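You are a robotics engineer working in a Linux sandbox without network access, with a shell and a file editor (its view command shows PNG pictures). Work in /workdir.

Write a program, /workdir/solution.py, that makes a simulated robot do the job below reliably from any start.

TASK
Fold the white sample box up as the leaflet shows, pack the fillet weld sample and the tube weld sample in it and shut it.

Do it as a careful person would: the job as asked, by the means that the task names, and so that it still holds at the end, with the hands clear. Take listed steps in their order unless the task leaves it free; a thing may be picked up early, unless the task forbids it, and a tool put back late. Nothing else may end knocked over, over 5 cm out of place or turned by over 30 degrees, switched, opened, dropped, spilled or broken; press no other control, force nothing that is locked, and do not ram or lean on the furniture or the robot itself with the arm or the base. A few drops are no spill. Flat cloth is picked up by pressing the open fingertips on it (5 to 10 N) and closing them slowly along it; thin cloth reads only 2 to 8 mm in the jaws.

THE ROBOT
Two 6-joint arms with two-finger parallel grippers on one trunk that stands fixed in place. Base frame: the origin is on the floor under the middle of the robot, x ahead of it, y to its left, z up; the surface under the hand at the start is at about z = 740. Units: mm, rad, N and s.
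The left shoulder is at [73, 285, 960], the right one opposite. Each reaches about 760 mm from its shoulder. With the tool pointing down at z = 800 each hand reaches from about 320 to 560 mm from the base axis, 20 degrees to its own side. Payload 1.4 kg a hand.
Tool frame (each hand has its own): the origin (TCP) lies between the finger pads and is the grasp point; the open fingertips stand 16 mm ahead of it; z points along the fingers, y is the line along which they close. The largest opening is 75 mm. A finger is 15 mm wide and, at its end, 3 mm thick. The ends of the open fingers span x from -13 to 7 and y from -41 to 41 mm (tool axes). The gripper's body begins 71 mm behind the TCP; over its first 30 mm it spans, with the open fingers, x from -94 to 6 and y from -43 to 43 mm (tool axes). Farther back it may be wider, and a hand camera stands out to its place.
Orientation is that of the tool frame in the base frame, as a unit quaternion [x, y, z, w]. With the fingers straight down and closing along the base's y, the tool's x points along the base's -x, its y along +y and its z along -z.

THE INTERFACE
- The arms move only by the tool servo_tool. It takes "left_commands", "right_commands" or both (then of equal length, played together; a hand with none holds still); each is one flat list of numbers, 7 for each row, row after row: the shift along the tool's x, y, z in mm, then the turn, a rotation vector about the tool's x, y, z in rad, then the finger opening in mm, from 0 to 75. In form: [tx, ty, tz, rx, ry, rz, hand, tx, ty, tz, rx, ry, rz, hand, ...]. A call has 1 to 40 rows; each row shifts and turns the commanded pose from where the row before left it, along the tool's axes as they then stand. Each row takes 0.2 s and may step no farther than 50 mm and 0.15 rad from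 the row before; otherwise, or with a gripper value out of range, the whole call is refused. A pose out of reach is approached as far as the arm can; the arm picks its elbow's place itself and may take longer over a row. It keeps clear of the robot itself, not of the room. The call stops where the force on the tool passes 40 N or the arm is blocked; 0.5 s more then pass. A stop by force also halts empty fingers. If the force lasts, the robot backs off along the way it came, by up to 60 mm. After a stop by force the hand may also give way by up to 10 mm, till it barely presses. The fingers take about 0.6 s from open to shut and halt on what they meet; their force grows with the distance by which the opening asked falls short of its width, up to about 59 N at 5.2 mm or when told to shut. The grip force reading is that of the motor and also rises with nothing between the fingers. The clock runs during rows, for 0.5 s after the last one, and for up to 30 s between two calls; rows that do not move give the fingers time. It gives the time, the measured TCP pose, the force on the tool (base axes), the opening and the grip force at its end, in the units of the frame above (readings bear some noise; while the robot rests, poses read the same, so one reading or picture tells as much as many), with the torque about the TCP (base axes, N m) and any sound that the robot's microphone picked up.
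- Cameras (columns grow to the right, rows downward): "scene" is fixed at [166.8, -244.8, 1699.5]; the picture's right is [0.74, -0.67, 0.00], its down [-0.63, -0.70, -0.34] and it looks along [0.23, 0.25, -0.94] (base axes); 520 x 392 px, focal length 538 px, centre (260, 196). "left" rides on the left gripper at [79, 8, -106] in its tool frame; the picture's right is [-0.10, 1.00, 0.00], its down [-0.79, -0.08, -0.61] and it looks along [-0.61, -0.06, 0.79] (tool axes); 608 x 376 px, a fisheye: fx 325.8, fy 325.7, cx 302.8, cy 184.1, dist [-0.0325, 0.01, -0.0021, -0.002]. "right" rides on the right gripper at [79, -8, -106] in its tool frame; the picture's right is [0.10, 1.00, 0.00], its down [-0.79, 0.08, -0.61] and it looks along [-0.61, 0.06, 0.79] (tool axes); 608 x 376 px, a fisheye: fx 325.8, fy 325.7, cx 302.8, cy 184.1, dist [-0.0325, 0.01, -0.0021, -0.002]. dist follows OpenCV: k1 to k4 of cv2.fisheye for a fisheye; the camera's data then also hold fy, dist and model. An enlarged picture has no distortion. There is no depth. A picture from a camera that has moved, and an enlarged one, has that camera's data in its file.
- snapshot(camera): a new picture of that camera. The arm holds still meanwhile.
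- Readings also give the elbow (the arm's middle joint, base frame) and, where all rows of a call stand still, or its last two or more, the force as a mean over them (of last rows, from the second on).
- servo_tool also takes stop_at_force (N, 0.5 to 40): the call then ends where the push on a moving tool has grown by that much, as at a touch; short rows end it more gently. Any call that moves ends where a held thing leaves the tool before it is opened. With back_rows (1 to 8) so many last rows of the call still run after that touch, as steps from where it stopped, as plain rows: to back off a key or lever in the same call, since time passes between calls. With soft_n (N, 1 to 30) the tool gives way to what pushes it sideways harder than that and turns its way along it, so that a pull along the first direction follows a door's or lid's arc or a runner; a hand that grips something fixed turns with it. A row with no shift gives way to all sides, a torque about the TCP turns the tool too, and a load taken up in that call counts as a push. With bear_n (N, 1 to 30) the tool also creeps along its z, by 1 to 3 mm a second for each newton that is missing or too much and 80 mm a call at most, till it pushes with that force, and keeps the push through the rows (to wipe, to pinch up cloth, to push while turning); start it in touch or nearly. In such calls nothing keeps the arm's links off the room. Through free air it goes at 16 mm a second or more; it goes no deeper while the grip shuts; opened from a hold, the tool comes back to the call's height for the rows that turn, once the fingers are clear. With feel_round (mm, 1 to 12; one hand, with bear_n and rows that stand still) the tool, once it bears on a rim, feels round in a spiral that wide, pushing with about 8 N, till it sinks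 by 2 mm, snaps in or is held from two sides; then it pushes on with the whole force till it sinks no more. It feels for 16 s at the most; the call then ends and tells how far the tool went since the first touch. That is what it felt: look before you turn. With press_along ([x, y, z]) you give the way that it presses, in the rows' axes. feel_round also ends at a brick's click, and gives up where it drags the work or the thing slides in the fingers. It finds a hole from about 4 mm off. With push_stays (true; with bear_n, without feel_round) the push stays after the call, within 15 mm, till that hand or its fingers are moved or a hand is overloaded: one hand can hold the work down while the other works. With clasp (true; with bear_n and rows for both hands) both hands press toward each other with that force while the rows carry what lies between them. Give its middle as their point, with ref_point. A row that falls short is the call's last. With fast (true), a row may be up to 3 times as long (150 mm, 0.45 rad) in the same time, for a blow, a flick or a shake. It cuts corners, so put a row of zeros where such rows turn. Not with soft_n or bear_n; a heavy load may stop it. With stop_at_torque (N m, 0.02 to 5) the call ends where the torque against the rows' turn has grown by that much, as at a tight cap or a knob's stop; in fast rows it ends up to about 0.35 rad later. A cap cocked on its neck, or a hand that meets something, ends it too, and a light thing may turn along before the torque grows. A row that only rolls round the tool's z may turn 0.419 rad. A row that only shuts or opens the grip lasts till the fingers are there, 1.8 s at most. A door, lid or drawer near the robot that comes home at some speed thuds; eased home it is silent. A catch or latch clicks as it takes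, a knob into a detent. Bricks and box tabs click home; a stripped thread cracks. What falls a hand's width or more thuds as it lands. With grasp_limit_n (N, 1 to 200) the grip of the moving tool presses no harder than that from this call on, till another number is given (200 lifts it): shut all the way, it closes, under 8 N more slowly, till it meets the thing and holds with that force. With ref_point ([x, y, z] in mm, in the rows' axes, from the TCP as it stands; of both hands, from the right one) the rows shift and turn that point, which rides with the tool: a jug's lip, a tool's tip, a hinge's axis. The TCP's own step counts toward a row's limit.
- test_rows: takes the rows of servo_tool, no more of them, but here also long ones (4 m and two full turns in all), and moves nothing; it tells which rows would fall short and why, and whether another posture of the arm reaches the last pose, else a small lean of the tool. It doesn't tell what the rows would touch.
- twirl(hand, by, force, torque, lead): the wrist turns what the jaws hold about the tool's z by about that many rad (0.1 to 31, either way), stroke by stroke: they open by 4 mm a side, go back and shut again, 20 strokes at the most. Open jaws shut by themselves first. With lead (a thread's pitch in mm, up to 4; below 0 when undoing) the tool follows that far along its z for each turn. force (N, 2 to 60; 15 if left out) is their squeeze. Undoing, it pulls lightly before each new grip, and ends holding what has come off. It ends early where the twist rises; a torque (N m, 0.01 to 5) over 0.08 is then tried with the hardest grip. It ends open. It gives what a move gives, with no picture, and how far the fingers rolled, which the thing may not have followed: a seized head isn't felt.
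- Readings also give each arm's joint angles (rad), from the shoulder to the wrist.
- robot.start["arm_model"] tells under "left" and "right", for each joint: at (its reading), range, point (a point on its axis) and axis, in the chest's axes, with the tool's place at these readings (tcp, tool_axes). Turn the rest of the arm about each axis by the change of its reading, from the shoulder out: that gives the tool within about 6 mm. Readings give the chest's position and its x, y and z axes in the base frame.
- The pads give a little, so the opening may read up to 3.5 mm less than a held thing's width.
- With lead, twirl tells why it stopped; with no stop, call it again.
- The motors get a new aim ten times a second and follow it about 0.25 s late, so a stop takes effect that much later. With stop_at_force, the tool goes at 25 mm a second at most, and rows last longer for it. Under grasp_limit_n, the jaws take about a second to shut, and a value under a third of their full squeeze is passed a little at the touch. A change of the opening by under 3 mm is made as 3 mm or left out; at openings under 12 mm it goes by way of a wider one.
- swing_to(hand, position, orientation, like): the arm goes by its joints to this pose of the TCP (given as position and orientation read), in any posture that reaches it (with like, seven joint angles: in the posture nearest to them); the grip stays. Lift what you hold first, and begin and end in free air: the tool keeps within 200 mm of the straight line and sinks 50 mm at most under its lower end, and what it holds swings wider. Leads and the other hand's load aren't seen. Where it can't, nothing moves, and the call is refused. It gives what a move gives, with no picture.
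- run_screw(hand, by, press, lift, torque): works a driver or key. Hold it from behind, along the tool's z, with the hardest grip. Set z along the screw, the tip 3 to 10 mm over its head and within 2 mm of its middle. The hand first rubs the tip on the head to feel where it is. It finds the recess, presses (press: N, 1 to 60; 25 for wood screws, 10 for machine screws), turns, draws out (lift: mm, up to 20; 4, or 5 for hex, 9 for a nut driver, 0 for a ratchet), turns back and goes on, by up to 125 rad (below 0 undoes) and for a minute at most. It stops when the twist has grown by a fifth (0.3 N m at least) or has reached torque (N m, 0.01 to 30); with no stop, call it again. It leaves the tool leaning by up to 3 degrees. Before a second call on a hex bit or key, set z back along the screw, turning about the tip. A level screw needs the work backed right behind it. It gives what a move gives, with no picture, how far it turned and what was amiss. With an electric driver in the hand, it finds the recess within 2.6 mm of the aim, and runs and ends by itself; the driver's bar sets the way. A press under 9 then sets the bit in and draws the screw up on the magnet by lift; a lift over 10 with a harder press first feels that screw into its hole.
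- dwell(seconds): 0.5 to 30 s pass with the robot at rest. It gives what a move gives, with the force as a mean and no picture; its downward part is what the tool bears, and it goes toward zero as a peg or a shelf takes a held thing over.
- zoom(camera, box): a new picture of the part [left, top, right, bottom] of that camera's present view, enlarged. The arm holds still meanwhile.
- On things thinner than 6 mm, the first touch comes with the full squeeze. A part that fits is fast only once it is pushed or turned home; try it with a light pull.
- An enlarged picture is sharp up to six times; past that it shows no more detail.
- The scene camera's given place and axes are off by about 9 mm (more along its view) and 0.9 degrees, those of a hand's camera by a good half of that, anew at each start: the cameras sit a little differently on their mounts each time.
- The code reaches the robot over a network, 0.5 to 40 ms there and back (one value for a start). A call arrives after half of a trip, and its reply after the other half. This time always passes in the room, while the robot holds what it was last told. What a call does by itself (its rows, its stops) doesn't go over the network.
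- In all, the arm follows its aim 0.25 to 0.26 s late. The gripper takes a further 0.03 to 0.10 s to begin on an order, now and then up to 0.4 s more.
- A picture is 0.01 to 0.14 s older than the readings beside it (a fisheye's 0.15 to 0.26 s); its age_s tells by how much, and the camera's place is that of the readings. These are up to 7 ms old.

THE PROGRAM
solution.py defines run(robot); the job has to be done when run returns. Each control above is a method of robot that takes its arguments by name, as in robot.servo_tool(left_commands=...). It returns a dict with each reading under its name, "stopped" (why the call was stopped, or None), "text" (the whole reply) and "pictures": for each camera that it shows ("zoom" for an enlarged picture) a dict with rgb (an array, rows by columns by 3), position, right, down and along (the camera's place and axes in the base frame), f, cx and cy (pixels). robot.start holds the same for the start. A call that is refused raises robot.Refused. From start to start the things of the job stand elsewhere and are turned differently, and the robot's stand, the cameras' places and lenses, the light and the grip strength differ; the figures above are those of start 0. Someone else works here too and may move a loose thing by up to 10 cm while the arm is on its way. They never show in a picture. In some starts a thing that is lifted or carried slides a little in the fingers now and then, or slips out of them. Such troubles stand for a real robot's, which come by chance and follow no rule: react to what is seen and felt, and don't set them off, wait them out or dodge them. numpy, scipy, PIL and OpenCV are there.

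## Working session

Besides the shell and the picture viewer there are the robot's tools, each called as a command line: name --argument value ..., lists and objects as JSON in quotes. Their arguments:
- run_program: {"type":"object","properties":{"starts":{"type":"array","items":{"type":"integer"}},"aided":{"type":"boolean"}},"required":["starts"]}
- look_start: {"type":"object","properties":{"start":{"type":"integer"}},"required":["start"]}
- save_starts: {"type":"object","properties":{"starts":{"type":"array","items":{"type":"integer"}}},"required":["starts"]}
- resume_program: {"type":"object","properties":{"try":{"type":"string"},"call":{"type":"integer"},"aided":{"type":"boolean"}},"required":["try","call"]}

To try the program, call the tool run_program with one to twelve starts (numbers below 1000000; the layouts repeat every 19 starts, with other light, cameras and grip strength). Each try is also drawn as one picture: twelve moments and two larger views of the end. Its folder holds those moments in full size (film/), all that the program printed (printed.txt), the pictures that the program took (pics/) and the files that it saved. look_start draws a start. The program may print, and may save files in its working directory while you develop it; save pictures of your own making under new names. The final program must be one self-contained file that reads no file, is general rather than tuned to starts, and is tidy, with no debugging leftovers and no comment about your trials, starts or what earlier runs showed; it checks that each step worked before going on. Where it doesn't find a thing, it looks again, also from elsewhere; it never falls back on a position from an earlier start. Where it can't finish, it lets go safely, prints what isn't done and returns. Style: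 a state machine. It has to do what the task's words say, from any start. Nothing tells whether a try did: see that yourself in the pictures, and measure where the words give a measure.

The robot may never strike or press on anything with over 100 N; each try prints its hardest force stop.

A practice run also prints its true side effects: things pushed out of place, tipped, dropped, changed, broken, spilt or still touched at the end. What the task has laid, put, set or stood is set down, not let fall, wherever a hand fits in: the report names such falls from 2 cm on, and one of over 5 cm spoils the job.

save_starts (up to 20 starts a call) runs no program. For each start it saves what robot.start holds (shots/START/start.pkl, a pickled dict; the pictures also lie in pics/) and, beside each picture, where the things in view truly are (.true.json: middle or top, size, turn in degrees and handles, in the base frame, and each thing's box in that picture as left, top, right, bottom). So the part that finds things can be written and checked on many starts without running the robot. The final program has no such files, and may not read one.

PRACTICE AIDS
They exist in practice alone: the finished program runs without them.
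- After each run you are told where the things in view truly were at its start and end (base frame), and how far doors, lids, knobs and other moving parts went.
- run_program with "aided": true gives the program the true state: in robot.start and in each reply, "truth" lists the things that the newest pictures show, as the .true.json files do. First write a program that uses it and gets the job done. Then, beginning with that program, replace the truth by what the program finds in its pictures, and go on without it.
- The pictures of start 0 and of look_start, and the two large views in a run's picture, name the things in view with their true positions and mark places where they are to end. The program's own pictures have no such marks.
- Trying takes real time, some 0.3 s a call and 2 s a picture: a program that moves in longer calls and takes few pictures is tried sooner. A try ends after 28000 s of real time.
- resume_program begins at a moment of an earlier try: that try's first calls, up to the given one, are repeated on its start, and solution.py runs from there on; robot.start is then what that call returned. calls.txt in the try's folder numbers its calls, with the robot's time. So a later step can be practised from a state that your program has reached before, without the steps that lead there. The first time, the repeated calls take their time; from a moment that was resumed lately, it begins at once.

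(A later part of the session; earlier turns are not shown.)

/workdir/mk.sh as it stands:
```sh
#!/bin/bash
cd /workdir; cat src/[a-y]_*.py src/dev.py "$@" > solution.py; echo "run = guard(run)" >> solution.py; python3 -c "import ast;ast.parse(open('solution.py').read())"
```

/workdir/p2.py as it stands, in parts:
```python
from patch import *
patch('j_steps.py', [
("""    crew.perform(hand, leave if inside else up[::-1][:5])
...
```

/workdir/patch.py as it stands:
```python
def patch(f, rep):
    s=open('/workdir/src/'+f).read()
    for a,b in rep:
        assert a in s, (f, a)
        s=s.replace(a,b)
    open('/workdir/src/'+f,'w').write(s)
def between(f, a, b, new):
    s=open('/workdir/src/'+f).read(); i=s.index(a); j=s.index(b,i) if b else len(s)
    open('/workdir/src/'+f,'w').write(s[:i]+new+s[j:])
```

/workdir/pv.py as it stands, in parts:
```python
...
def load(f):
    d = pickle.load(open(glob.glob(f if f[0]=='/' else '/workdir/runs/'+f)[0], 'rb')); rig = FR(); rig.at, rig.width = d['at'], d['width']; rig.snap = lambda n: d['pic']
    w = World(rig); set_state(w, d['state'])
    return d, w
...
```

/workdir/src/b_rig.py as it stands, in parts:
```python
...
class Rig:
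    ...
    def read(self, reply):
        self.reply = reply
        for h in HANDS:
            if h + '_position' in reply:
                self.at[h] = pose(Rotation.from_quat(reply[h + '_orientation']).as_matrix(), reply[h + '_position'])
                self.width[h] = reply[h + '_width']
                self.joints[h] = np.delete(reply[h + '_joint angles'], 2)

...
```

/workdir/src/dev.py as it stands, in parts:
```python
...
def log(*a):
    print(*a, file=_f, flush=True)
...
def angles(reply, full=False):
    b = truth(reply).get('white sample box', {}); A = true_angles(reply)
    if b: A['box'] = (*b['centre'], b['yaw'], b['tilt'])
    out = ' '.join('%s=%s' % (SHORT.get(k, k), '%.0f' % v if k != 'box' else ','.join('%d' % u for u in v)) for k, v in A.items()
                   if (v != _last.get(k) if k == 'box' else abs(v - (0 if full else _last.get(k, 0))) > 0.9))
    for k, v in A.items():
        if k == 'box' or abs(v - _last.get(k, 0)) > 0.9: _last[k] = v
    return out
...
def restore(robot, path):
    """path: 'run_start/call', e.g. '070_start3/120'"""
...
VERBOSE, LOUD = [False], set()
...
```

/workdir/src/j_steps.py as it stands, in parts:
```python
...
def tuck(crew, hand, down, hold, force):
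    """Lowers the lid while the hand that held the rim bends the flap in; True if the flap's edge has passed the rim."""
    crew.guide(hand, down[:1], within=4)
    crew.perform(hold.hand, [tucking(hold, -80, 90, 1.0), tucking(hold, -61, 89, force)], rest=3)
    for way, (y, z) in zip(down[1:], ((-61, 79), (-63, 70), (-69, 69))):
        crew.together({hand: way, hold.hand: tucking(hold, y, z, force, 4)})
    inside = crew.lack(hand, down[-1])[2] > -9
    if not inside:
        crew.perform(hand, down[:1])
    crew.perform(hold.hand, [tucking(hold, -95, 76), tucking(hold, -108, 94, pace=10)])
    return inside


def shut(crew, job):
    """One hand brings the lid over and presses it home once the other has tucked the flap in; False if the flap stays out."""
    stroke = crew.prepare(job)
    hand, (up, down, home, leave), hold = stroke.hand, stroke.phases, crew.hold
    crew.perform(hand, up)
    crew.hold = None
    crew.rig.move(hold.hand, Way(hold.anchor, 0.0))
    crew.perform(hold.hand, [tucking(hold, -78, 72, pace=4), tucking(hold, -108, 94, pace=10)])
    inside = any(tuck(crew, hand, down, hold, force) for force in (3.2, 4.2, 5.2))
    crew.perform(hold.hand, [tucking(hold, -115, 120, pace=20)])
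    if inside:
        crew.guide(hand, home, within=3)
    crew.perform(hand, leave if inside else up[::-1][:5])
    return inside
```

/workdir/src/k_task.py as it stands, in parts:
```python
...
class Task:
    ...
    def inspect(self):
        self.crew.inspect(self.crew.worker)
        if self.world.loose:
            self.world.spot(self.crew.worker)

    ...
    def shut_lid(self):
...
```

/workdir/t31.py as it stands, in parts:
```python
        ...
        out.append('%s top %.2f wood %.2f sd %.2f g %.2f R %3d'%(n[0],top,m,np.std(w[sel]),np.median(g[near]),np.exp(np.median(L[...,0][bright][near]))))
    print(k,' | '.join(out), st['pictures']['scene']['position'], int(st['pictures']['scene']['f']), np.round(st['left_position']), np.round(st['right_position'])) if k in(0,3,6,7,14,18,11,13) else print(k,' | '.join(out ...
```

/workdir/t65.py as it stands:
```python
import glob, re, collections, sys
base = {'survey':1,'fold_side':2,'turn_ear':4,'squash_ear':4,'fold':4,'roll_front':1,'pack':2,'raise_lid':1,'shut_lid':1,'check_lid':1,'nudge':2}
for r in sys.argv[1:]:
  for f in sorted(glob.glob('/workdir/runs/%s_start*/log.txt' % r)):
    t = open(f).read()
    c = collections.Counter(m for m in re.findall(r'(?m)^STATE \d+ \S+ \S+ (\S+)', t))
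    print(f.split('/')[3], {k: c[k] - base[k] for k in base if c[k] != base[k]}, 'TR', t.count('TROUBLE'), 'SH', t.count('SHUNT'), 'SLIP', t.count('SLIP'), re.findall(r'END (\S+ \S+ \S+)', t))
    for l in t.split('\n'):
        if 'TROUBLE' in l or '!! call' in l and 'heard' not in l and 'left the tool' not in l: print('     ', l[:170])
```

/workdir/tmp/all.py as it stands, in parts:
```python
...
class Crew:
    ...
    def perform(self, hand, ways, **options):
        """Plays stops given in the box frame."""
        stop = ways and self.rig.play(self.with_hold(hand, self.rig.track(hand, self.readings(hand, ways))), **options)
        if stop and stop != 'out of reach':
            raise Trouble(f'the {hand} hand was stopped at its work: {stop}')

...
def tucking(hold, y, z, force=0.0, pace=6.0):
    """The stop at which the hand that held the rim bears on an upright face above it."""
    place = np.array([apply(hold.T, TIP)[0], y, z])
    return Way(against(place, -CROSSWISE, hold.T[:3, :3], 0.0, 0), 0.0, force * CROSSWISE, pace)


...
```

```bash
cd /workdir && cat > t66.py <<'EOF'
import glob, re, sys
for f in sorted(glob.glob('/workdir/runs/1*_start*/log.txt')):
    if f.split('/')[3][:3] not in sys.argv[1].split(','): continue
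    for b in re.split(r'(?m)^(?=STATE)', open(f).read()):
        if not re.match(r'STATE.*shut_lid', b): continue
        st = dict(B=90, L=0, fl=0); out = []; ands = []
        for l in b.split('\n'):
            for k, v in re.findall(r' (B|L|fl)=(-?\d+)', l.split('| est')[0]): st[k] = int(v)
            m = re.match(r'   & (\w) tip \[(.*?)\]', l)
            if m: ands.append((m[2].split(), dict(st)))
        for i in range(0, len(ands) - 5, 6):
            a = ands[i:i + 6]
            out.append(' '.join('%d/%d/%d' % (s['B'] + s['L'], s['fl'], float(p[2])) for p, s in a[1::2]))
        e = re.findall(r'look \d+ \w (\S+) (?:err|box) \[(.*?)\]', b.split(' job')[0])
        print(f.split('/')[3], e[-1][0] if e else '', re.sub(r'\s+', ' ', e[-1][1]) if e else '', '|', ' || '.join(out))
EOF
python3 t66.py 101,106,111,116,121
```

```text
101_start21 0.79/231 -3 -1 0 | 152/104/73 161/111/67 168/104/67
101_start24 0.79/174 -5 0 0 | 160/107/85 164/108/75 174/92/75
101_start28 0.73/215 -3 -1 1 | 158/106/81 163/106/71 170/95/71
101_start29 0.80/146  5 -5 0 | 151/108/78 156/110/67 166/107/67
101_start30 0.83/173 5 4 1 | 159/115/79 163/116/71 171/108/69
101_start32 0.82/153 -2 1 0 | 159/113/82 164/113/72 170/104/71
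101_start33 0.92/178 -6 4 1 | 161/114/79 165/117/69 168/115/66
101_start34 0.82/149 -4 -3 -1 | 160/116/82 165/117/72 171/108/68
106_start20 0.79/187 -3 6 1 | 159/114/80 163/116/71 170/106/69
106_start22 0.83/159 -13 -5 -1 | 154/112/72 158/112/61 169/114/62
106_start23 0.80/197 7 6 1 | 159/117/78 165/117/67 171/112/65
106_start25 0.49/144 9 5 1 | 160/111/82 165/114/72 173/92/70
106_start27 0.73/221 -6 -5 -1 | 158/112/81 163/114/71 169/106/69
106_start31 0.70/159 -11 -3 0 | 158/110/80 165/110/71 172/95/69
106_start35 0.81/242 13 -2 0 | 151/105/72 155/107/63 155/107/63 || 152/116/73 157/120/64 165/121/63
106_start36 0.76/194  3 -5 -1 | 160/108/77 165/110/68 172/99/67
106_start37 0.77/177 -13 -2 -1 | 152/106/76 156/108/67 156/108/67 || 152/115/77 156/116/67 156/116/65 || 153/123/82 159/128/73 165/126/71
111_start24 0.80/165 -5 1 -1 | 156/117/82 163/118/72 169/113/71
111_start26 0.66/170 7 4 1 | 159/111/79 165/111/70 171/100/69
111_start35 0.72/196 12 0 0 | 157/112/82 163/114/71 169/109/68
111_start39 0.73/207 -1 12 1 | 151/119/78 156/121/68 167/119/69
111_start40 0.70/209 -6 -1 -1 | 159/115/79 163/116/70 170/108/69
111_start41 0.81/157 -11 3 -1 | 158/120/82 162/121/72 168/118/69
111_start42 0.78/207 7 4 0 | 158/116/76 163/116/66 170/106/66
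111_start43 0.73/169 -5 -4 -1 | 163/105/82 169/103/72 176/91/72
111_start44 0.70/170 5 5 1 | 158/114/80 162/115/70 168/111/68
116_start38 0.62/156 -1 0 0 | 159/112/81 164/115/72 172/93/70
116_start45 0.78/154 4 4 1 | 160/116/83 165/118/72 169/113/70
116_start46 0.71/214 -7 -4 -1 | 161/108/80 166/111/70 173/92/70
116_start47 0.80/155 -5 3 1 | 157/117/81 163/117/73 169/108/72
116_start48 0.81/191  3 -2 -1 | 153/113/70 157/114/60 166/116/61
116_start49 0.72/157 6 1 1 | 157/113/79 163/113/70 169/102/69
116_start50 0.77/226 -13 -4 0 | 158/114/80 164/114/71 172/92/72
116_start51 0.70/183 -1 -3 0 | 160/111/80 165/112/71 175/91/71
116_start52 0.75/99 -9 4 1 | 156/117/69 162/119/62 167/127/62
121_start54 0.86/155 9 2 0 | 158/122/77 165/125/67 170/118/67
121_start55 0.69/191 6 4 0 | 149/113/79 154/116/68 155/117/65 || 152/124/83 157/129/74 164/133/73
121_start56 0.70/166 -15 -2 0 | 159/114/80 164/115/71 169/110/70
121_start57 0.50/130 -2 0 0 | 160/114/80 165/116/72 171/103/70
121_start58 0.71/215 -3 12 1 | 150/118/76 154/120/65 156/120/62 || 149/127/78 153/130/68 156/130/64 || 148/132/79 152/136/69 157/142/68
121_start58 0.68/217 -1 6 0 | 158/112/80 162/116/70 171/97/70
121_start59 0.72/160 -3 0 0 | 159/116/82 165/119/72 172/93/71
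121_start60 0.75/197 -10 -2 -1 | 153/120/77 158/121/67 166/125/68
121_start61 0.86/156 7 7 0 | 158/116/83 163/116/73 168/114/70
```

```bash
cd /workdir && cat > p1.py <<'EOF'
from patch import *
patch('j_steps.py', [
("""    crew.perform(hold.hand, [tucking(hold, -80, 90, 1.0), tucking(hold, -61, 89, force)], rest=3)
""", """    crew.perform(hold.hand, [tucking(hold, -82, 108, 1.0), tucking(hold, -68, 98, 2.5), tucking(hold, -61, 90, force)], rest=3)
"""),
("[tucking(hold, -95, 76), tucking(hold, -108, 94, pace=10)])\n    return inside", "[tucking(hold, -95, 76), tucking(hold, -112, 90, pace=10), tucking(hold, -112, 114, pace=12)])\n    return inside"),
("[tucking(hold, -78, 72, pace=4), tucking(hold, -108, 94, pace=10)])", "[tucking(hold, -78, 72, pace=4), tucking(hold, -108, 94, pace=10), tucking(hold, -112, 114, pace=12)])"),
("""    crew.perform(hold.hand, [tucking(hold, -115, 120, pace=20)])
""", ""),
])
EOF
python3 p1.py; grep -H "STATE.*shut_lid" runs/121_start5[58]/log.txt runs/106_start3[57]/log.txt runs/111_start43/log.txt runs/121_start60/log.txt| cut -c1-70
cat > exp21.py <<'EOF'


def run(robot):
    CK = {round(float(np.array(pickle.load(open('/workdir/runs/' + k.replace('/', '/ck_') + '.pkl', 'rb'))['rig']['at']['left'][:3, 3]).sum())): k for k in CASES}
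    key = min(CK, key=lambda s: abs(s - sum(robot.start['left_position'])))
    task, c, w, rig = restore(robot, CK[key])
    LOUD.add('shut_lid')
    task.shut_lid()
    task.inspect()
    log('END', CK[key], angles(rig.reply, True))
EOF

```

```text
runs/121_start55/log.txt:STATE 557 t1011 cpu150 shut_lid
runs/121_start58/log.txt:STATE 525 t874 cpu83 shut_lid
runs/121_start58/log.txt:STATE 564 t945 cpu87 shut_lid
runs/106_start35/log.txt:STATE 613 t1061 cpu155 shut_lid
runs/106_start37/log.txt:STATE 589 t1063 cpu170 shut_lid
runs/111_start43/log.txt:STATE 532 t967 cpu153 shut_lid
runs/121_start60/log.txt:STATE 621 t1101 cpu169 shut_lid
```

```bash
cd /workdir && sed -i "1i CASES = ['121_start55/557', '121_start58/525', '106_start35/613', '106_start37/589', '111_start43/532', '121_start60/621']" exp21.py && ./mk.sh exp21.py
```

```text
(no output)
```

resume_program --try "runs/121_start58" --call 525 --aided true

```text
start 58: the program ran to its end; ended at 925 s after 28 calls; force stops 0; side effects: none; picture: runs/122_start58/film.png
truly, at the start (base frame, mm): white sample box middle [375.0, 14.0, 741.0], turned 35.0 degrees; fillet weld sample middle [452.0, -250.0, 749.0], turned 143.0 degrees; white sample box inside top [374.0, 16.0, 743.0], turned 35.0 degrees; tube weld sample middle [317.0, -239.0, 751.0], turned -115.0 degrees; white sample box left back ear middle [227.0, 41.0, 741.0], turned to 0.0 degrees (shut 90.0, open 0.0); white sample box back wall middle [311.0, 105.0, 741.0], turned to -0.0 degrees (shut 90.0, open 0.0); white sample box left side middle [289.0, -47.0, 741.0], turned to -0.0 degrees (shut 90.0, open 0.0); white sample box left front ear middle [351.0, -134.0, 741.0], turned to -0.0 degrees (shut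 90.0, open 0.0); white sample box left lid wing middle [171.0, 139.0, 741.0], turned to 0.0 degrees (shut 90.0, open 0.0); white sample box lid middle [249.0, 191.0, 741.0], turned to 0.0 degrees (shut 90.0, open 0.0); white sample box right back ear middle [398.0, 163.0, 741.0], turned to 0.0 degrees (shut 90.0, open 0.0); white sample box right side middle [461.0, 76.0, 741.0], turned to -0.0 degrees (shut 90.0, open 0.0); white sample box inner wall middle [476.0, -128.0, 741.0], turned to -0.0 degrees (shut 90.0, open 0.0); white sample box wall top middle [458.0, -102.0, 741.0], turned to -0.0 degrees (shut 90.0, open 0.0); white sample box front wall middle [439.0, -76.0, 741.0], turned to -0.0 degrees (shut 90.0, open 0.0); white sample box right lid wing middle [324.0, 248.0, 741.0], turned to 0.0 degrees (shut 90.0, open 0.0)
truly, at the end (base frame, mm): white sample box left back ear middle [391.0, -105.0, 770.0], turned to 89.6 degrees (shut 90.0, open 0.0); white sample box back wall middle [437.0, -95.0, 771.0], turned to 87.8 degrees (shut 90.0, open 0.0); white sample box lid middle [446.0, -170.0, 801.0], turned to 91.4 degrees (shut 90.0, open 0.0); white sample box left lid wing middle [375.0, -182.0, 778.0], turned to 90.1 degrees (shut 90.0, open 0.0); white sample box left side middle [371.0, -186.0, 771.0], turned to 90.2 degrees (shut 90.0, open 0.0); white sample box right side middle [524.0, -167.0, 771.0], turned to 89.2 degrees (shut 90.0, open 0.0); white sample box wall top middle [457.0, -255.0, 800.0], turned to 85.0 degrees (shut 90.0, open 0.0); white sample box lid flap middle [456.0, -247.0, 777.0], turned to 88.3 degrees (shut 90.0, open 0.0); white sample box inner wall middle [456.0, -251.0, 771.0], turned to 94.3 degrees (shut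 90.0, open 0.0); white sample box front wall middle [457.0, -258.0, 771.0], turned to 89.5 degrees (shut 90.0, open 0.0); leaflet middle [710.0, 13.0, 873.0], turned -97.0 degrees
truly, parts that move: white sample box left back ear turns from 90 (shut) to 0 (open) degrees: 0 at the start, -51.2 to 172 on the way, 89.6 at the end; white sample box back wall turns from 90 (shut) to 0 (open) degrees: -0 at the start, -1.4 to 90.5 on the way, 87.8 at the end; white sample box left side turns from 90 (shut) to 0 (open) degrees: -0 at the start, -0 to 152.8 on the way, 90.2 at the end; white sample box left front ear turns from 90 (shut) to 0 (open) degrees: -0 at the start, -42.3 to 172 on the way, 89.6 at the end; white sample box left lid wing turns from 90 (shut) to 0 (open) degrees: 0 at the start, 0 to 172 on the way, 90.1 at the end; white sample box lid turns from 90 (shut) to 0 (open) degrees: 0 at the start, -0.5 to 91.4 on the way, 91.4 at the end; white sample box right back ear turns from 90 (shut) to 0 (open) degrees: 0 at the start, -76.4 to 172 on the way, 89.5 at the end; white sample box right side turns from 90 (shut) to 0 (open) degrees: -0 at the start, -0 to 160.6 on the way, 89.2 at the end
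```

resume_program --try "runs/121_start55" --call 557 --aided true

```text
start 55: the program ran to its end; ended at 1061 s after 28 calls; force stops 0; side effects: none; picture: runs/123_start55/film.png
truly, at the start (base frame, mm): white sample box middle [407.0, 29.0, 741.0], turned -34.0 degrees; fillet weld sample middle [578.0, -155.0, 749.0], turned 5.0 degrees; white sample box inside top [408.0, 31.0, 743.0], turned -34.0 degrees; tube weld sample middle [533.0, -257.0, 751.0], turned -30.0 degrees; white sample box left front ear middle [259.0, -1.0, 741.0], turned to -0.0 degrees (shut 90.0, open 0.0); white sample box left side middle [319.0, 88.0, 741.0], turned to -0.0 degrees (shut 90.0, open 0.0); white sample box right front ear middle [434.0, -119.0, 741.0], turned to -0.0 degrees (shut 90.0, open 0.0); white sample box inner wall middle [309.0, -116.0, 741.0], turned to -0.0 degrees (shut 90.0, open 0.0); white sample box wall top middle [327.0, -89.0, 741.0], turned to -0.0 degrees (shut 90.0, open 0.0); white sample box front wall middle [345.0, -63.0, 741.0], turned to -0.0 degrees (shut 90.0, open 0.0); white sample box left back ear middle [379.0, 178.0, 741.0], turned to 0.0 degrees (shut 90.0, open 0.0); white sample box back wall middle [469.0, 121.0, 741.0], turned to -0.0 degrees (shut 90.0, open 0.0); white sample box right side middle [495.0, -30.0, 741.0], turned to -0.0 degrees (shut 90.0, open 0.0); white sample box left lid wing middle [451.0, 264.0, 741.0], turned to 0.0 degrees (shut 90.0, open 0.0); white sample box right back ear middle [555.0, 60.0, 741.0], turned to 0.0 degrees (shut 90.0, open 0.0); white sample box lid middle [528.0, 209.0, 741.0], turned to 0.0 degrees (shut 90.0, open 0.0)
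truly, at the end (base frame, mm): white sample box middle [392.0, -132.0, 741.0], turned 0.0 degrees; white sample box inside top [392.0, -131.0, 743.0], turned 0.0 degrees; white sample box back wall middle [392.0, -50.0, 771.0], turned to 87.9 degrees (shut 90.0, open 0.0); white sample box lid middle [392.0, -125.0, 797.0], turned to 94.0 degrees (shut 90.0, open 0.0); white sample box left lid wing middle [320.0, -128.0, 774.0], turned to 89.7 degrees (shut 90.0, open 0.0); white sample box left side middle [316.0, -132.0, 771.0], turned to 90.2 degrees (shut 90.0, open 0.0); white sample box right lid wing middle [464.0, -128.0, 774.0], turned to 90.4 degrees (shut 90.0, open 0.0); white sample box right side middle [469.0, -133.0, 771.0], turned to 90.2 degrees (shut 90.0, open 0.0); white sample box wall top middle [392.0, -211.0, 800.0], turned to 82.6 degrees (shut 90.0, open 0.0); white sample box left front ear middle [345.0, -211.0, 770.0], turned to 89.6 degrees (shut 90.0, open 0.0); white sample box lid flap middle [392.0, -203.0, 770.0], turned to 85.8 degrees (shut 90.0, open 0.0); white sample box inner wall middle [392.0, -207.0, 772.0], turned to 96.7 degrees (shut 90.0, open 0.0); white sample box front wall middle [392.0, -214.0, 771.0], turned to 89.6 degrees (shut 90.0, open 0.0); leaflet middle [829.0, -3.0, 873.0], turned -90.0 degrees
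truly, parts that move: white sample box left front ear turns from 90 (shut) to 0 (open) degrees: -0 at the start, -42.6 to 172 on the way, 89.6 at the end; white sample box left side turns from 90 (shut) to 0 (open) degrees: -0 at the start, -0 to 150.4 on the way, 90.2 at the end; white sample box right front ear turns from 90 (shut) to 0 (open) degrees: -0 at the start, -77.4 to 172 on the way, 89.6 at the end; white sample box inner wall turns from 90 (shut) to 0 (open) degrees: -0 at the start, -0 to 109.2 on the way, 96.7 at the end; white sample box wall top turns from 90 (shut) to 0 (open) degrees: -0 at the start, -0.2 to 97.3 on the way, 82.6 at the end; white sample box front wall turns from 90 (shut) to 0 (open) degrees: -0 at the start, -1.3 to 90.5 on the way, 89.6 at the end; white sample box left back ear turns from 90 (shut) to 0 (open) degrees: 0 at the start, -33.9 to 172 on the way, 89.5 at the end; white sample box back wall turns from 90 (shut) to 0 (open) degrees: -0 at the start, -0.3 to 90.5 on the way, 87.9 at the end
```

```bash
cd /workdir && python3 t66.py 122,123; grep -h END runs/12[23]_*/log.txt; sed 's/  */ /g' runs/122_start58/log.txt | cut -c1-130 | head -24
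```

```text
122_start58 0.71/213 -3 12 1 | 157/123/79 161/123/71 167/120/68
123_start55 0.69/195 7 3 0 | 156/118/82 161/120/73 167/117/71
END 121_start58/525 S+=89 S-=90 be+=90 be-=90 fe-=90 T=85 I=94 B=88 L=91 w+=90 w-=90 fl=88
END 121_start55/557 S+=90 S-=90 be+=90 be-=90 fe-=90 T=83 I=97 B=88 L=94 w+=90 w-=90 fl=86
STATE 525 t0 cpu0 shut_lid
 look 528 l 0.71/213 err [-3 12 1] 
 job 529 l z[ 0 -7 -7] x[-10 0 0] hold [ 0 -78] z[ 0 5 -8] 
 . l tip [ -1. 6.3 129.9] w 0 miss [ 1 1 -2] felt [ 0 0 -1] | S+=89 S-=90 fe+=91 fe-=91 F=90 T=85 I=94 B=90 L=45 w+=91 w-=90 fl=71
 . r tip [ 2.5 -119. 111.7] w 0 miss [-3 0 2] felt [0 0 0] | be+=93 be-=93 fe+=90 fe-=90 F=90
 . l tip [ -0.9 -6.5 104.9] w 0 miss [1 0 3] felt [ 0 0 -2] | L=62
 . r tip [ 0.3 -64.1 92.6] w 0 miss [ 0 -4 -2] felt [0 2 0] | fl=120
 & l tip [-0.8 -8. 98.9] w 0 miss [ 1 -1 3] felt [ 0 -1 -2] | B=89 L=68 fl=123
 & r tip [ -0.8 -63.2 79.7] w 0 miss [ 1 -5 -1] felt [0 2 0] | 
 & l tip [-0.8 -9. 90.7] w 0 miss [ 1 -4 3] felt [ 0 -2 -2] | B=86 L=75
 & r tip [ -0.7 -63.7 71. ] w 0 miss [ 1 -6 -1] felt [0 1 1] | 
 & l tip [ -0.9 -12.1 81.3] w 0 miss [ 1 -4 0] felt [ 1 -3 -2] | L=81 fl=120
 & r tip [ 0.8 -71.1 68.8] w 0 miss [-1 -5 0] felt [0 2 0] | 
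 . r tip [ 2.7 -120. 114. ] w 0 miss [-3 1 0] felt [0 0 0] | be+=89 be-=90 fl=94
 . l tip [ -1.3 -15.1 64.1] w 0 miss [ 1 -6 11] felt [ 0 0 -2] | B=88 L=91 fl=89
 . l tip [ 4.6 -29. 83.7] w 0 miss [-4 7 -9] felt [0 0 1] | 
 . l tip [ -1.5 -21.3 70.8] w 0 miss [1 0 4] felt [0 1 0] | 
 . l tip [ -0.1 -25.6 64.4] w 0 miss [ 0 -1 -2] felt [0 0 0] | 
 . l tip [ 2.6 -26.8 121.8] w 0 miss [-3 0 1] felt [ 0 -1 0] | 
 look 549 s FAIL err [-3 12 1] be-+3 B? L? 
 look 550 l 0.96/82 err [-1 13 0] be-+3 L-4 B? 
 look 553 l 0.85/237 err [0 7 0] be++4 be-+3 B+3 L-4 
 = | est S+=90 S-=90 be+=94 be-=93 fe+=90 fe-=90 F=89 T=85 I=94 B=91 L=88 w+=88 w-=88 fl=88
END 121_start58/525 S+=89 S-=90 be+=90 be-=90 fe-=90 T=85 I=94 B=88 L=91 w+=90 w-=90 fl=88
```

resume_program --try "runs/111_start43" --call 532 --aided true

```text
start 43: the program ran to its end; ended at 1021 s after 32 calls; force stops 0; side effects: none; picture: runs/124_start43/film.png
truly, at the start (base frame, mm): white sample box middle [469.0, 127.0, 741.0], turned 9.0 degrees; fillet weld sample middle [575.0, -111.0, 749.0], turned 61.0 degrees; white sample box inside top [469.0, 129.0, 743.0], turned 9.0 degrees; tube weld sample middle [413.0, -221.0, 751.0], turned 122.0 degrees; white sample box left lid wing middle [340.0, 329.0, 741.0], turned to 0.0 degrees (shut 90.0, open 0.0); white sample box lid flap middle [418.0, 440.0, 741.0], turned to 0.0 degrees (shut 90.0, open 0.0); white sample box left front ear middle [383.0, 4.0, 741.0], turned to -0.0 degrees (shut 90.0, open 0.0); white sample box lid middle [434.0, 341.0, 741.0], turned to 0.0 degrees (shut 90.0, open 0.0); large ball finial middle [446.0, 620.0, 766.0], turned -90.0 degrees; white sample box inner wall middle [498.0, -45.0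, 741.0], turned to -0.0 degrees (shut 90.0, open 0.0); white sample box wall top middle [493.0, -14.0, 741.0], turned to -0.0 degrees (shut 90.0, open 0.0); white sample box front wall middle [487.0, 18.0, 741.0], turned to -0.0 degrees (shut 90.0, open 0.0); white sample box left back ear middle [348.0, 216.0, 741.0], turned to 0.0 degrees (shut 90.0, open 0.0); white sample box left side middle [365.0, 110.0, 741.0], turned to -0.0 degrees (shut 90.0, open 0.0); large ball finial middle [446.0, 690.0, 766.0], turned -90.0 degrees; white sample box right lid wing middle [527.0, 360.0, 741.0], turned to 0.0 degrees (shut 90.0, open 0.0)
truly, at the end (base frame, mm): white sample box back wall middle [386.0, -38.0, 771.0], turned to 87.9 degrees (shut 90.0, open 0.0); white sample box lid middle [384.0, -113.0, 797.0], turned to 93.7 degrees (shut 90.0, open 0.0); white sample box left lid wing middle [312.0, -115.0, 775.0], turned to 90.1 degrees (shut 90.0, open 0.0); white sample box left side middle [308.0, -119.0, 771.0], turned to 91.1 degrees (shut 90.0, open 0.0); white sample box right side middle [460.0, -122.0, 771.0], turned to 90.8 degrees (shut 90.0, open 0.0); white sample box wall top middle [383.0, -199.0, 800.0], turned to 83.0 degrees (shut 90.0, open 0.0); white sample box lid flap middle [383.0, -191.0, 771.0], turned to 86.2 degrees (shut 90.0, open 0.0); white sample box front wall middle [382.0, -202.0, 771.0], turned to 89.6 degrees (shut 90.0, open 0.0); white sample box inner wall middle [383.0, -195.0, 772.0], turned to 96.3 degrees (shut 90.0, open 0.0)
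truly, parts that move: white sample box left lid wing turns from 90 (shut) to 0 (open) degrees: 0 at the start, 0 to 172 on the way, 90.1 at the end; white sample box lid flap turns from 90 (shut) to 0 (open) degrees: 0 at the start, 0 to 144.9 on the way, 86.2 at the end; white sample box left front ear turns from 90 (shut) to 0 (open) degrees: -0 at the start, -76 to 172 on the way, 89.6 at the end; white sample box lid turns from 90 (shut) to 0 (open) degrees: 0 at the start, -0.2 to 93.7 on the way, 93.7 at the end; white sample box inner wall turns from 90 (shut) to 0 (open) degrees: -0 at the start, -0 to 112.4 on the way, 96.3 at the end; white sample box wall top turns from 90 (shut) to 0 (open) degrees: -0 at the start, -0.2 to 98 on the way, 83 at the end; white sample box front wall turns from 90 (shut) to 0 (open) degrees: -0 at the start, -0 to 90.5 on the way, 89.6 at the end; white sample box left back ear turns from 90 (shut) to 0 (open) degrees: 0 at the start, -75.9 to 172 on the way, 89.8 at the end
```

```bash
cd /workdir && python3 t66.py 124; grep -h END runs/124_*/log.txt; sed 's/  */ /g' runs/124_*/log.txt | cut -c1-130 | head -9
```

```text
124_start43 0.73/169 -5 -4 -1 | 162/106/83 170/93/73 177/90/73
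END 111_start43/532 S+=91 S-=91 be+=90 be-=90 fe-=90 F=90 T=83 B=88 L=94 w+=91 w-=90 fl=86
STATE 532 t0 cpu0 shut_lid
 look 535 l 0.73/169 err [-5 -4 -1] L+3 
 job 536 l z[ 0 -7 -7] x[-10 0 0] hold [ 0 -78] z[ 0 5 -8] 
 . l tip [ -2.6 6.2 120.2] w 0 miss [3 2 7] felt [0 1 1] | S-=91 be-=94 fe+=90 fe-=90 F=90 T=83 I=96 B=90 L=52 w+=91 w-=90 fl=74 b
 . r tip [ -0.9 -120. 116.7] w 0 miss [ 1 1 -3] felt [0 1 0] | 
 . l tip [-2.3 -6.2 96.2] w 0 miss [ 2 0 11] felt [0 1 1] | S+=91 be+=92 L=68
 . l tip [ -0. -11.8 104.6] w 0 miss [0 5 3] felt [0 2 3] | L=66 box=384,-129,741,-1,0
 . l tip [ 1.6 -13.3 107.4] w 0 miss [-2 7 1] felt [0 2 4] | 
 . r tip [ -3.1 -64. 94.9] w 0 miss [ 3 -4 -5] felt [ 0 2 -1] | B=86 L=70 fl=104 box=384,-128,741,-1,0
```

```bash
cd /workdir && cat src/c_model.py src/d_fit.py; sed -n 79,127p src/e_table.py; sed -n 276,325p src/g_crew.py
```

```text
TABLE = 740.0
CARD = 3.0


def mirrored(points):
    return [(-x, y) for x, y in points]


def flipped(points):
    return [(x, -y) for x, y in points]


def whole(half):
    return half + mirrored(half)[::-1]


SIDE_SHAPE = [(76.5, -78.2), (135.0, -78.2), (135.0, 78.2), (76.5, 78.2)]
EAR_SHAPE = [(79.7, 78.2), (132.7, 78.2), (132.7, 118.0), (122.5, 137.4), (79.7, 137.4)]
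WING_SHAPE = [(72.0, 145.2), (82.0, 147.2), (92.0, 153.7), (102.0, 165.0), (112.0, 180.0), (122.3, 200.0), (122.3, 266.0), (72.0, 285.5)]
# name: (parent, a point of the crease, its axis, the outline on the flat blank)
PANELS = {
    'base': (None, None, None, whole([(76.5, -81.5), (76.5, 81.5)])),
    'side+': ('base', (76.5, 0), (0, -1), SIDE_SHAPE),
    'side-': ('base', (-76.5, 0), (0, 1), mirrored(SIDE_SHAPE)),
    'back ear+': ('side+', (0, 78.2), (1, 0), EAR_SHAPE),
    'back ear-': ('side-', (0, 78.2), (1, 0), mirrored(EAR_SHAPE)),
    'front ear+': ('side+', (0, -78.2), (-1, 0), flipped(EAR_SHAPE)),
    'front ear-': ('side-', (0, -78.2), (-1, 0), flipped(mirrored(EAR_SHAPE))),
    'front': ('base', (0, -81.5), (-1, 0), whole([(78.0, -139.8), (78.0, -81.5)])),
    'top': ('front', (0, -139.8), (-1, 0), whole([(74.0, -146.5), (74.0, -139.8)])),
    'inner': ('top', (0, -146.5), (-1, 0), whole([(71.0, -202.0), (74.0, -146.5)])),
    'back': ('base', (0, 81.5), (1, 0), whole([(76.5, 81.5), (76.5, 139.8)])),
    'lid': ('back', (0, 139.8), (1, 0), whole([(72.0, 139.8), (72.0, 293.0)])),
    'wing+': ('lid', (72.0, 0), (0, -1), WING_SHAPE),
    'wing-': ('lid', (-72.0, 0), (0, 1), mirrored(WING_SHAPE)),
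    'flap': ('lid', (0, 293.0), (1, 0), whole([(67.0, 293.0), (55.5, 341.5)])),
}


def panel_poses(angles):
    """Where each panel of the flat blank (mid-plane at z = 0) lies in the box frame, for crease angles in degrees."""
    poses = {}
    for name, (parent, point, axis, _) in PANELS.items():
        if parent is None:
            poses[name] = pose(p=(0, 0, CARD / 2))
        else:
            R = rot(np.array([*axis, 0.0]) * math.radians(angles.get(name, 0.0)))
            p = np.array([*point, 0.0])
            poses[name] = poses[parent] @ pose(R, p - R @ p)
    return poses


class Camera:
    """A picture with its lens."""

    def __init__(self, picture):
        self.rgb = np.asarray(picture['rgb'])
        axes = np.column_stack([picture['right'], picture['down'], picture['along']])
        u, _, vt = np.linalg.svd(axes)
        self.T = pose(u @ vt, picture['position'])
        self.f = np.array([picture['f'], picture.get('fy', picture['f'])], float)
        self.centre = np.array([picture['cx'], picture['cy']], float) - 0.5
        self.dist = np.asarray(picture['dist'], float) if picture.get('model') == 'fisheye' else None
        self.size = np.array(self.rgb.shape[1::-1])

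    def pixels(self, P):
        """Pixels of points given in the camera's frame."""
        if self.dist is None:
            return self.centre + self.f * P[..., :2] / np.maximum(P[..., 2:], 1e-3)
        r = np.maximum(np.hypot(P[..., 0], P[..., 1]), 1e-9)
        t = np.minimum(np.arctan2(r, P[..., 2]), 1.4)
        k, s = self.dist, t * t
        return self.centre + self.f * P[..., :2] * (t * (1 + s * (k[0] + s * (k[1] + s * (k[2] + s * k[3])))) / r)[..., None]

    def rays(self, uv):
        """Unit rays, in the camera's frame, through pixels."""
        m = (np.asarray(uv, float) - self.centre) / self.f
        if self.dist is None:
            d = np.concatenate([m, np.ones_like(m[..., :1])], -1)
            return d / np.linalg.norm(d, axis=-1, keepdims=True)
        r = np.maximum(np.linalg.norm(m, axis=-1), 1e-9)
        t, k = r.copy(), self.dist
        for _ in range(8):
            s = t * t
            t = r / (1 + s * (k[0] + s * (k[1] + s * (k[2] + s * k[3]))))
        return np.concatenate([m * (np.sin(t) / r)[..., None], np.cos(t)[..., None]], -1)


NAMES = list(PANELS)
CREASES = NAMES[1:]
SLOTS = [[(s * 24.0, -77.0), (s * 24.0, -72.4), (s * 60.8, -72.4), (s * 60.8, -77.0)] for s in (1, -1)]
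TABS = [(-59.0, -26.0), (26.0, 59.0)]
PLATFORM = np.array([[-100.0, -450.0, 823.0], [164.0, 450.0, 865.0]])
WOOD_TONE = -0.56
CUBE = np.array(list(itertools.product((-1.0, 1.0), repeat=3)))


def anticlockwise(points):
    p = np.array(points, float)
    area = np.sum(p[:, 0] * np.roll(p[:, 1], -1) - p[:, 1] * np.roll(p[:, 0], -1))
    return p if area > 0 else p[::-1]


def half_planes(outline):
    side = np.roll(outline, -1, 0) - outline
    normal = np.column_stack([-side[:, 1], side[:, 0]]) / np.linalg.norm(side, axis=1)[:, None]
    return normal.T, np.sum(outline * normal, 1)


OUTLINES = [anticlockwise(PANELS[n][3]) for n in NAMES]
BOUNDS = [half_planes(outline) for outline in OUTLINES]


def depth_inside(bounds, xy):
    """How far points lie inside a convex outline (below zero: outside)."""
    return (xy @ bounds[0] - bounds[1]).min(-1)


def edge_samples(spacing=3.5):
    """Points along the panels' outlines and the slots: panel, place, outward normal, whether the card is cut there, and loop."""
    loops = list(enumerate(OUTLINES)) + [(0, anticlockwise(s)[::-1]) for s in SLOTS]
    samples = []
    for number, (k, loop) in enumerate(loops):
        for a, b in zip(loop, np.roll(loop, -1, 0)):
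            length = np.linalg.norm(b - a)
            count = max(1, int(length / spacing))
            out = np.array([b[1] - a[1], a[0] - b[0]]) / length
            for p in a + np.outer((np.arange(count) + 0.5) / count, b - a):
                cut = not any(depth_inside(bounds, p + 0.6 * out) > 0 for j, bounds in enumerate(BOUNDS) if j != k)
                tab = NAMES[k] == 'inner' and out[1] < -0.9 and any(lo < p[0] < hi for lo, hi in TABS)
                samples.append((k, p + 2.5 * tab * out, out, cut, number))
    return map(np.array, zip(*samples))


EDGE_PANEL, EDGE_PLACE, EDGE_NORMAL, EDGE_CUT, EDGE_LOOP = edge_samples()


def moved_by(crease, name):
    while name is not None and name != crease:
        name = PANELS[name][0]
    return name == crease


MOVED = np.array([[moved_by(c, n) for n in NAMES] for c in CREASES])


def hidden_by_panels(eye, points, own, poses):
    hidden = np.zeros(len(points), bool)
    for k, T in enumerate(poses):
        e, p = (eye - T[:3, 3]) @ T[:3, :3], (points - T[:3, 3]) @ T[:3, :3]
        crossing = (e[2] * p[:, 2] < 0) & (np.abs(p[:, 2]) > 0.3) & (own != k)
        if crossing.any():
            s = e[2] / (e[2] - p[crossing, 2])
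            hidden[crossing] |= depth_inside(BOUNDS[k], e[:2] + s[:, None] * (p[crossing, :2] - e[:2])) > -1.5
    return hidden


def gripper_hulls(opening):
    """Convex pieces that cover the fingers and the body, in the tool frame."""
    pieces = []
    for s in (1, -1):
        rings = [(16, -13, 7, 3.5), (-8, -24, 7, 9), (-62, -75, 7, 33)]
        corners = [[(x, s * (opening / 2 + y), z) for x in (lo, hi) for y in (0, thick)] for z, lo, hi, thick in rings]
        pieces += [corners[0] + corners[1], corners[1] + corners[2]]
    reach = max(45, opening / 2 + 36)
    pieces.append([(x, y, z) for x in (-94, 7) for y in (-reach, reach) for z in (-64, -100)])
    return [np.array(p, float) for p in pieces]


def arm_hulls(hand, tool, opening):
    """Convex pieces that cover a whole arm, in the base frame."""
    lens = np.array([85.0, 8.0 * SIDE[hand], -112.0])
    pieces = gripper_hulls(opening) + [CUBE * (40, 40, 50) + (-CRANK, 0, -140), CUBE * 18 + lens,
                                       np.vstack([CUBE * 7 + lens, CUBE * 7 + (-10, 0, -125)])]
    points = joint_axes(hand, tool)[0]
    links = [np.vstack([points[i] + CUBE * r, points[i + 1] + CUBE * r]) for i, r in ((0, 50), (1, 42), (2, 38), (3, 45))]
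    return [apply(tool, p) for p in pieces] + links


def trunk_hulls():
    """The platform, in short pieces that stay convex in a fisheye."""
    half = (PLATFORM[1] - PLATFORM[0]) / [2, 12, 2]
    return [CUBE * half + PLATFORM.mean(0) + (0, half[1] * k, 0) for k in range(-5, 6, 2)]


def hull_mask(cam, hulls, margin=0):
    """Pixels covered by convex pieces given in the camera's frame."""
    mask = np.zeros(cam.size[::-1], np.uint8)
    for P in hulls:
        i, j = np.triu_indices(len(P), 1)
        dense = np.concatenate([P[i] + s * (P[j] - P[i]) for s in (0, 0.25, 0.5, 0.75, 1)])
        dense = dense[dense[:, 2] > 5]
        if len(dense) > 2:
            uv = np.clip(cam.pixels(dense), -4000, 4000)
            cv2.fillConvexPoly(mask, cv2.convexHull(np.round(uv).astype(np.int32)), 1)
    return cv2.dilate(mask, np.ones((2 * margin + 1,) * 2, np.uint8)) > 0


def sample(image, uv):
    uv = np.asarray(uv, np.float32)
    flat = uv.reshape(-1, 2)
    grid = np.concatenate([flat, np.zeros((256 - len(flat) % 256, 2), np.float32)]).reshape(-1, 256, 2)
    out = cv2.remap(image, grid[..., 0], grid[..., 1], cv2.INTER_LINEAR, borderMode=cv2.BORDER_REPLICATE)
    return out.reshape(-1, *image.shape[2:])[:len(flat)].reshape(uv.shape[:-1] + image.shape[2:])


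class View:
    """A picture made ready for fitting; read is the tool's pose by the readings, for a hand's camera.

    Pale is how much bluer than the table's wood a pixel is: card is, in shadow too, and its cut edges are not."""

    def __init__(self, name, cam, read=None):
        self.name, self.cam, self.read = name, cam, read
        red, green, blue = np.log(cv2.GaussianBlur(cam.rgb.astype(np.float32), (0, 0), 1.0) + 6).transpose(2, 0, 1)
        brownish = np.abs(green - red - 0.38 * (blue - red)) < 0.08
        woody = brownish & (red > math.log(45)) & (np.abs(blue - red - WOOD_TONE) < 0.2)
        tone, bright = (np.median(image[woody]) for image in (blue - red, red)) if woody.sum() > 500 else (WOOD_TONE, math.log(120))
        self.pale, self.light = blue - red - np.float32(tone), red - np.float32(bright)
        self.wood = brownish & (np.abs(self.pale + 0.05) < 0.2)
        self.usable = None


def box_pose(x):
    return pose(rot([0, 0, x[2]]), [x[0], x[1], TABLE])


class Edges:
    """The box's edges that should show in a view from C: those before the table, and cut faces before other card."""

    def __init__(self, view, C, state):
        self.view, self.eye, self.box = view, C[:3, 3], box_pose(state)
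        self.poses = self.box @ np.array(list(panel_poses(dict(zip(CREASES, state[3:]))).values()))
        face = np.sign(dot(self.eye - self.poses[:, :3, 3], self.poses[:, :3, 2]))[EDGE_PANEL]
        M = self.poses[EDGE_PANEL]
        P = dot(M[:, :3, :3], np.column_stack([EDGE_PLACE, CARD / 2 * face])[:, None]) + M[:, :3, 3]
        Q = (P - self.eye) @ C[:3, :3]
        uv = view.cam.pixels(Q)
        self.card = np.zeros_like(view.usable)
        for k in range(len(NAMES)):
            if Q[EDGE_LOOP == k, 2].max() > 10:
                cv2.fillPoly(self.card, [np.clip(uv[EDGE_LOOP == k] * 4, -16000, 16000).astype(np.int32)], 1.0, shift=2)
        index = np.flatnonzero((Q[:, 2] > 10) & (sample(view.usable, uv) > 0.99) & (EDGE_CUT | (face < 0)))
        Q, uv, M = Q[index], uv[index], M[index]
        D = np.stack([view.cam.pixels(Q + 0.1 * C[k, :3]) - uv for k in range(3)], -1) / 0.1
        out = dot(M[:, :3, :2], EDGE_NORMAL[index, None])
        along = dot(D, cross(M[:, :3, 2], out)[:, None])
        length = np.linalg.norm(along, axis=1)
        normal = np.column_stack([along[:, 1], -along[:, 0]]) / np.maximum(length, 1e-9)[:, None]
        normal *= np.sign(dot(normal, dot(D, out[:, None])))[:, None]
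        slope = np.einsum('ni,nij->nj', normal, D)
        cut_width = np.maximum(-CARD * face[index] * dot(slope, M[:, :3, 2]), 0) * EDGE_CUT[index]
        beyond = uv + cut_width[:, None] * normal
        backed = sample(self.card, beyond + 3 * normal) > 0.5
        weight = np.minimum(1.0, length) * np.where(backed, np.clip(cut_width / 1.5 - 0.5, 0, 1), sample(self.card, uv - 3 * normal))
        uv[backed] = beyond[backed]
        keep = np.flatnonzero(weight > 0.1)
        keep = keep[~hidden_by_panels(self.eye, P[index[keep]], EDGE_PANEL[index[keep]], self.poses)]
        self.panel, self.points = EDGE_PANEL[index[keep]], P[index[keep]]
        self.uv, self.normal, self.slope, self.weight = uv[keep], normal[keep], slope[keep], weight[keep]
        self.sign, self.shaded = np.where(backed[keep], -1.0, 1.0), M[keep, 2, 2] * face[index[keep]] < 0.5

    def by_camera(self):
        """How the edges shift across themselves in the picture with a twist of the camera."""
        return -np.column_stack([self.slope, cross(self.points - self.eye, self.slope)])

    def by_box(self):
        """How they shift with the box's place and its creases."""
        columns = [self.slope[:, 0], self.slope[:, 1], cross(self.points - self.box[:3, 3], self.slope)[:, 2]]
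        for moved, name, T in zip(MOVED, CREASES, self.poses[1:]):
            point, axis = PANELS[name][1:3]
            lever = cross(T[:3, :2] @ axis, self.points - apply(T, [*point, 0.0]))
            columns.append(dot(lever, self.slope) * moved[self.panel] * math.pi / 180)
        return np.column_stack(columns)

    def nearest(self, reach):
        """For each edge, how far off a step of its kind is found, and how surely."""
        line = self.uv[:, None] + np.arange(-reach - 2.5, reach + 3)[:, None] * self.normal[:, None]
        pale, light, usable = (sample(image, line) for image in (self.view.pale, self.view.light, self.view.usable))
        drop = self.sign[:, None] * (pale[:, :-3] - pale[:, 3:]) + 0.25 * self.shaded[:, None] * np.maximum(light[:, 3:] - light[:, :-3], 0)
        drop *= usable[:, :-3] * usable[:, 3:] > 0.99
        offsets, mid = np.arange(-reach, reach + 1), drop[:, 1:-1]
        peak = (mid >= drop[:, :-2]) & (mid > drop[:, 2:])
        merit = peak * np.clip(mid / 0.1 - 0.5, 0, 1.5) * np.exp(-0.5 * (offsets / (0.7 * reach)) ** 2)
        best, n = merit.argmax(1), np.arange(len(merit))
        a, b, c = drop[n, best], drop[n, best + 1], drop[n, best + 2]
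        found = merit[n, best] > 0
        return offsets[best] + 0.5 * (a - c) / np.minimum(a - 2 * b + c, -1e-6) * found, np.clip(b / 0.08 - 0.6, 0, 1) * found

    def hits(self, within):
        shift, strength = self.nearest(math.ceil(2 * within))
        return self.weight * strength * np.exp(-0.5 * (shift / within) ** 2)


def best_places(view, C, evidence, faces, near, reach, turns, cell, band, flanks=(), blots=()):
    """For each turn, where on the table round near a thing's faces best cover the evidence, with a band free of it round them.

    Flanks under the faces and blots over them count neither way. Gives (score, x, y, turn), the best first."""
    eye, places = C[:3, 3], []

    def shadow(points, turn):
        P = apply(box_pose((*near, turn)), points)
        return (eye[:2] + (P[:, :2] - eye[:2]) * (eye[2] - TABLE) / np.maximum(eye[2] - P[:, 2:], 40) - near) / cell

    def filled(pieces, turn):
        mask = np.zeros((2 * radius + 1,) * 2, np.float32)
        for points in pieces:
            cv2.fillConvexPoly(mask, cv2.convexHull(((shadow(points, turn) + radius) * 16).astype(np.int32)), 1.0, shift=4)
        return mask

    radius = int(min(max(np.abs(shadow(np.vstack(faces), turn)).max() for turn in turns), 420 / cell) + band / cell + 1)
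    steps = np.arange(-radius - int(reach / cell), radius + int(reach / cell) + 1) * cell
    Q = apply(inv(C), np.stack([*np.meshgrid(near[0] + steps, near[1] + steps), np.full((len(steps),) * 2, TABLE)], -1))
    ground = sample((evidence * view.usable).astype(np.float32), view.cam.pixels(Q)) * (Q[..., 2] > 10)
    for turn in turns:
        shape, body = filled(faces, turn) * (1 - filled(blots, turn)), filled([*faces, *flanks, *blots], turn)
        ring = cv2.dilate(body, np.ones((2 * round(band / cell) + 1,) * 2)) - body
        template = (shape / shape.sum() - ring / ring.sum()) / 2
        scores = cv2.GaussianBlur(cv2.matchTemplate(ground, template, cv2.TM_CCORR), (0, 0), 1.5)
        _, score, _, at = cv2.minMaxLoc(scores)
        places.append((score, *(near + steps[np.array(at) + radius]), turn))
    return sorted(places, reverse=True)
    def carve(self, view, C, known, samples):
        """Takes in a view, in which known marks the box."""
        Q = apply(inv(C), VOXELS)
        uv, known, square = view.cam.pixels(Q), cv2.dilate(known, np.ones((9, 9))) > 0, np.ones((3, 3))

        def shows(mask, level=slice(None)):
            return (Q[:, :, level, 2] > 40) & (sample(cv2.erode(mask * view.usable, square), uv[:, :, level]) > 0.99)

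        free = shows(view.wood | known)
        for thing in samples:
            free[np.linalg.norm(VOXELS[..., :2] - thing.T[:2, 3], axis=-1) < 72] = True
        self.free |= free
        self.roomy |= ndimage.binary_erosion(free[..., 0], square)
        self.wood |= shows(view.wood, 0)
        self.other |= shows(~view.wood & ~known, 0)
        ground = cv2.morphologyEx(self.wood & ~self.other, cv2.MORPH_OPEN, square)
        if ground.any():
            self.top = cv2.fillConvexPoly(0 * ground, cv2.convexHull(cv2.findNonZero(ground)), 1)
        self.taken = cv2.erode(self.top, square, iterations=2) & self.other & ~self.roomy
        footing = cv2.morphologyEx(self.taken * ~self.free[..., 0], cv2.MORPH_OPEN, square)
        blocked = np.logical_and.accumulate(~self.free, -1) & (footing[..., None] > 0)
        skin = blocked & ~ndimage.binary_erosion(blocked, np.ones((5, 5, 1)))
        self.obstacles = VOXELS[::2, ::2][skin[::2, ::2]] + 12 * UP

    def wall_in(self, places):
        """Takes it that a wall stands along each of the table's edges that has all these places well before it."""
        if self.top.any():
            corners = cv2.approxPolyDP(cv2.convexHull(cv2.findNonZero(self.top)), 2.0, True)[:, 0]
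            normals, offsets = half_planes(anticlockwise(VOXELS[corners[:, 1], corners[:, 0], 0, :2]))
            behind = (places[:, :2] @ normals - offsets).min(0) > 40
            self.walls = normals[:, behind], offsets[behind] - CELL

    def wall_gap(self, points):
        return (points[..., :2] @ self.walls[0] - self.walls[1]).min(-1, initial=np.inf)

    def cells(self, points):
        index = np.round((points[..., :2] - VOXELS[0, 0, 0, :2]) / CELL).astype(int)
        return tuple(np.moveaxis(np.clip(index, 0, np.array(self.top.shape) - 1), -1, 0))

    def depth(self, points):
        """How far points are inside the table's edges."""
        return CELL * ndimage.distance_transform_edt(self.top)[self.cells(points)]

    def gap(self, points, samples=()):
        """How far points are from anything that stands on the table, and from these samples."""
        taken = self.taken > 0
        for thing in samples:
            taken[self.cells(thing.points())] = True
        return CELL * ndimage.distance_transform_edt(~taken)[self.cells(points)]
    def shunt(self, place):
        """Slides and turns the box over the table by a standing wall."""
        world, home, best = self.world, self.world.belief.x[BOX].copy(), (np.inf, None)
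        self.release()
        boxes = np.array([box_pose(x) for x in np.linspace(home, place, 2 + int(remoteness(place, home) / 25))])
        for hand, wall in itertools.product(HANDS, self.standing_walls()):
            holds = pinching(world.angles, [wall], (0, 30, -30), 1.0)
            card = self.card(holds.touched)
            for T, cost in zip(holds.T, holds.cost):
                hold = Hold(hand, T, holds.push, holds.opening)
                poses = Poses(world, hand, np.concatenate([boxes @ T, boxes[[0, -1]] @ hold.over()]), hold.opening, NO_PUSH)
                room = poses.room.min()
                if room > 0:
                    room = min(room, poses.pick([0]).gap_to(card, 8)[0], poses.gap_to(world.clutter).min())
                best = min(best, (cost + tightness(room), hold), key=lambda entry: entry[0])
        hold = best[1]
        if hold is None:
            if remoteness(place, home) < 50:
                raise Trouble('no hand can move the box')
            return self.shunt((home + place) / 2)
        if not self.take_hold(hold):
            return
        hand = hold.hand
        held = inv(world.tool(hand)) @ world.box
        self.rig.move(hand, *[Way(world.reading_for(hand, B @ inv(held)), 0.0, -UP, 14) for B in boxes[1:]], rest=2)
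        B = world.tool(hand) @ held
        world.belief.x[BOX] = B[0, 3], B[1, 3], math.atan2(B[1, 0], B[0, 0])
        world.nudged(4.0, 2.0)
        hold.anchor = self.rig.at[hand].copy()
        self.let_go()
        self.inspect(hand)

    def drag(self, place):
        """Slides the flat blank over the table under one hand's fingertips."""
        world, best = self.world, (np.inf, None)
        shift = (place - world.belief.x[BOX]) * [1, 1, 0]
        self.release()
        for hand in HANDS:
            T, poses, cost = self.free_holds(hand, pressing(DRAG_SPOTS, -DRAG_FORCE * UP), self.card())
            for part in (0.5, 1.0):
                later = Poses(world, hand, pose(p=part * shift) @ poses.T, 0.0, -DRAG_FORCE * UP + TABLE_GRIP * DRAG_FORCE * unit(shift))
                poses.room = np.minimum.reduce([poses.room, later.room, later.gap_to(world.clutter)])
            total = cost + tightness(poses.room)
            if len(T) and total.min() < best[0]:
                best = (total.min(), Hold(hand, T[total.argmin()], -DRAG_FORCE * UP, 0.0))
        hold = best[1]
        if hold is None:
            if np.linalg.norm(shift) < 50:
                raise Trouble('no hand can slide the box')
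            return self.drag(place - shift / 2)
```

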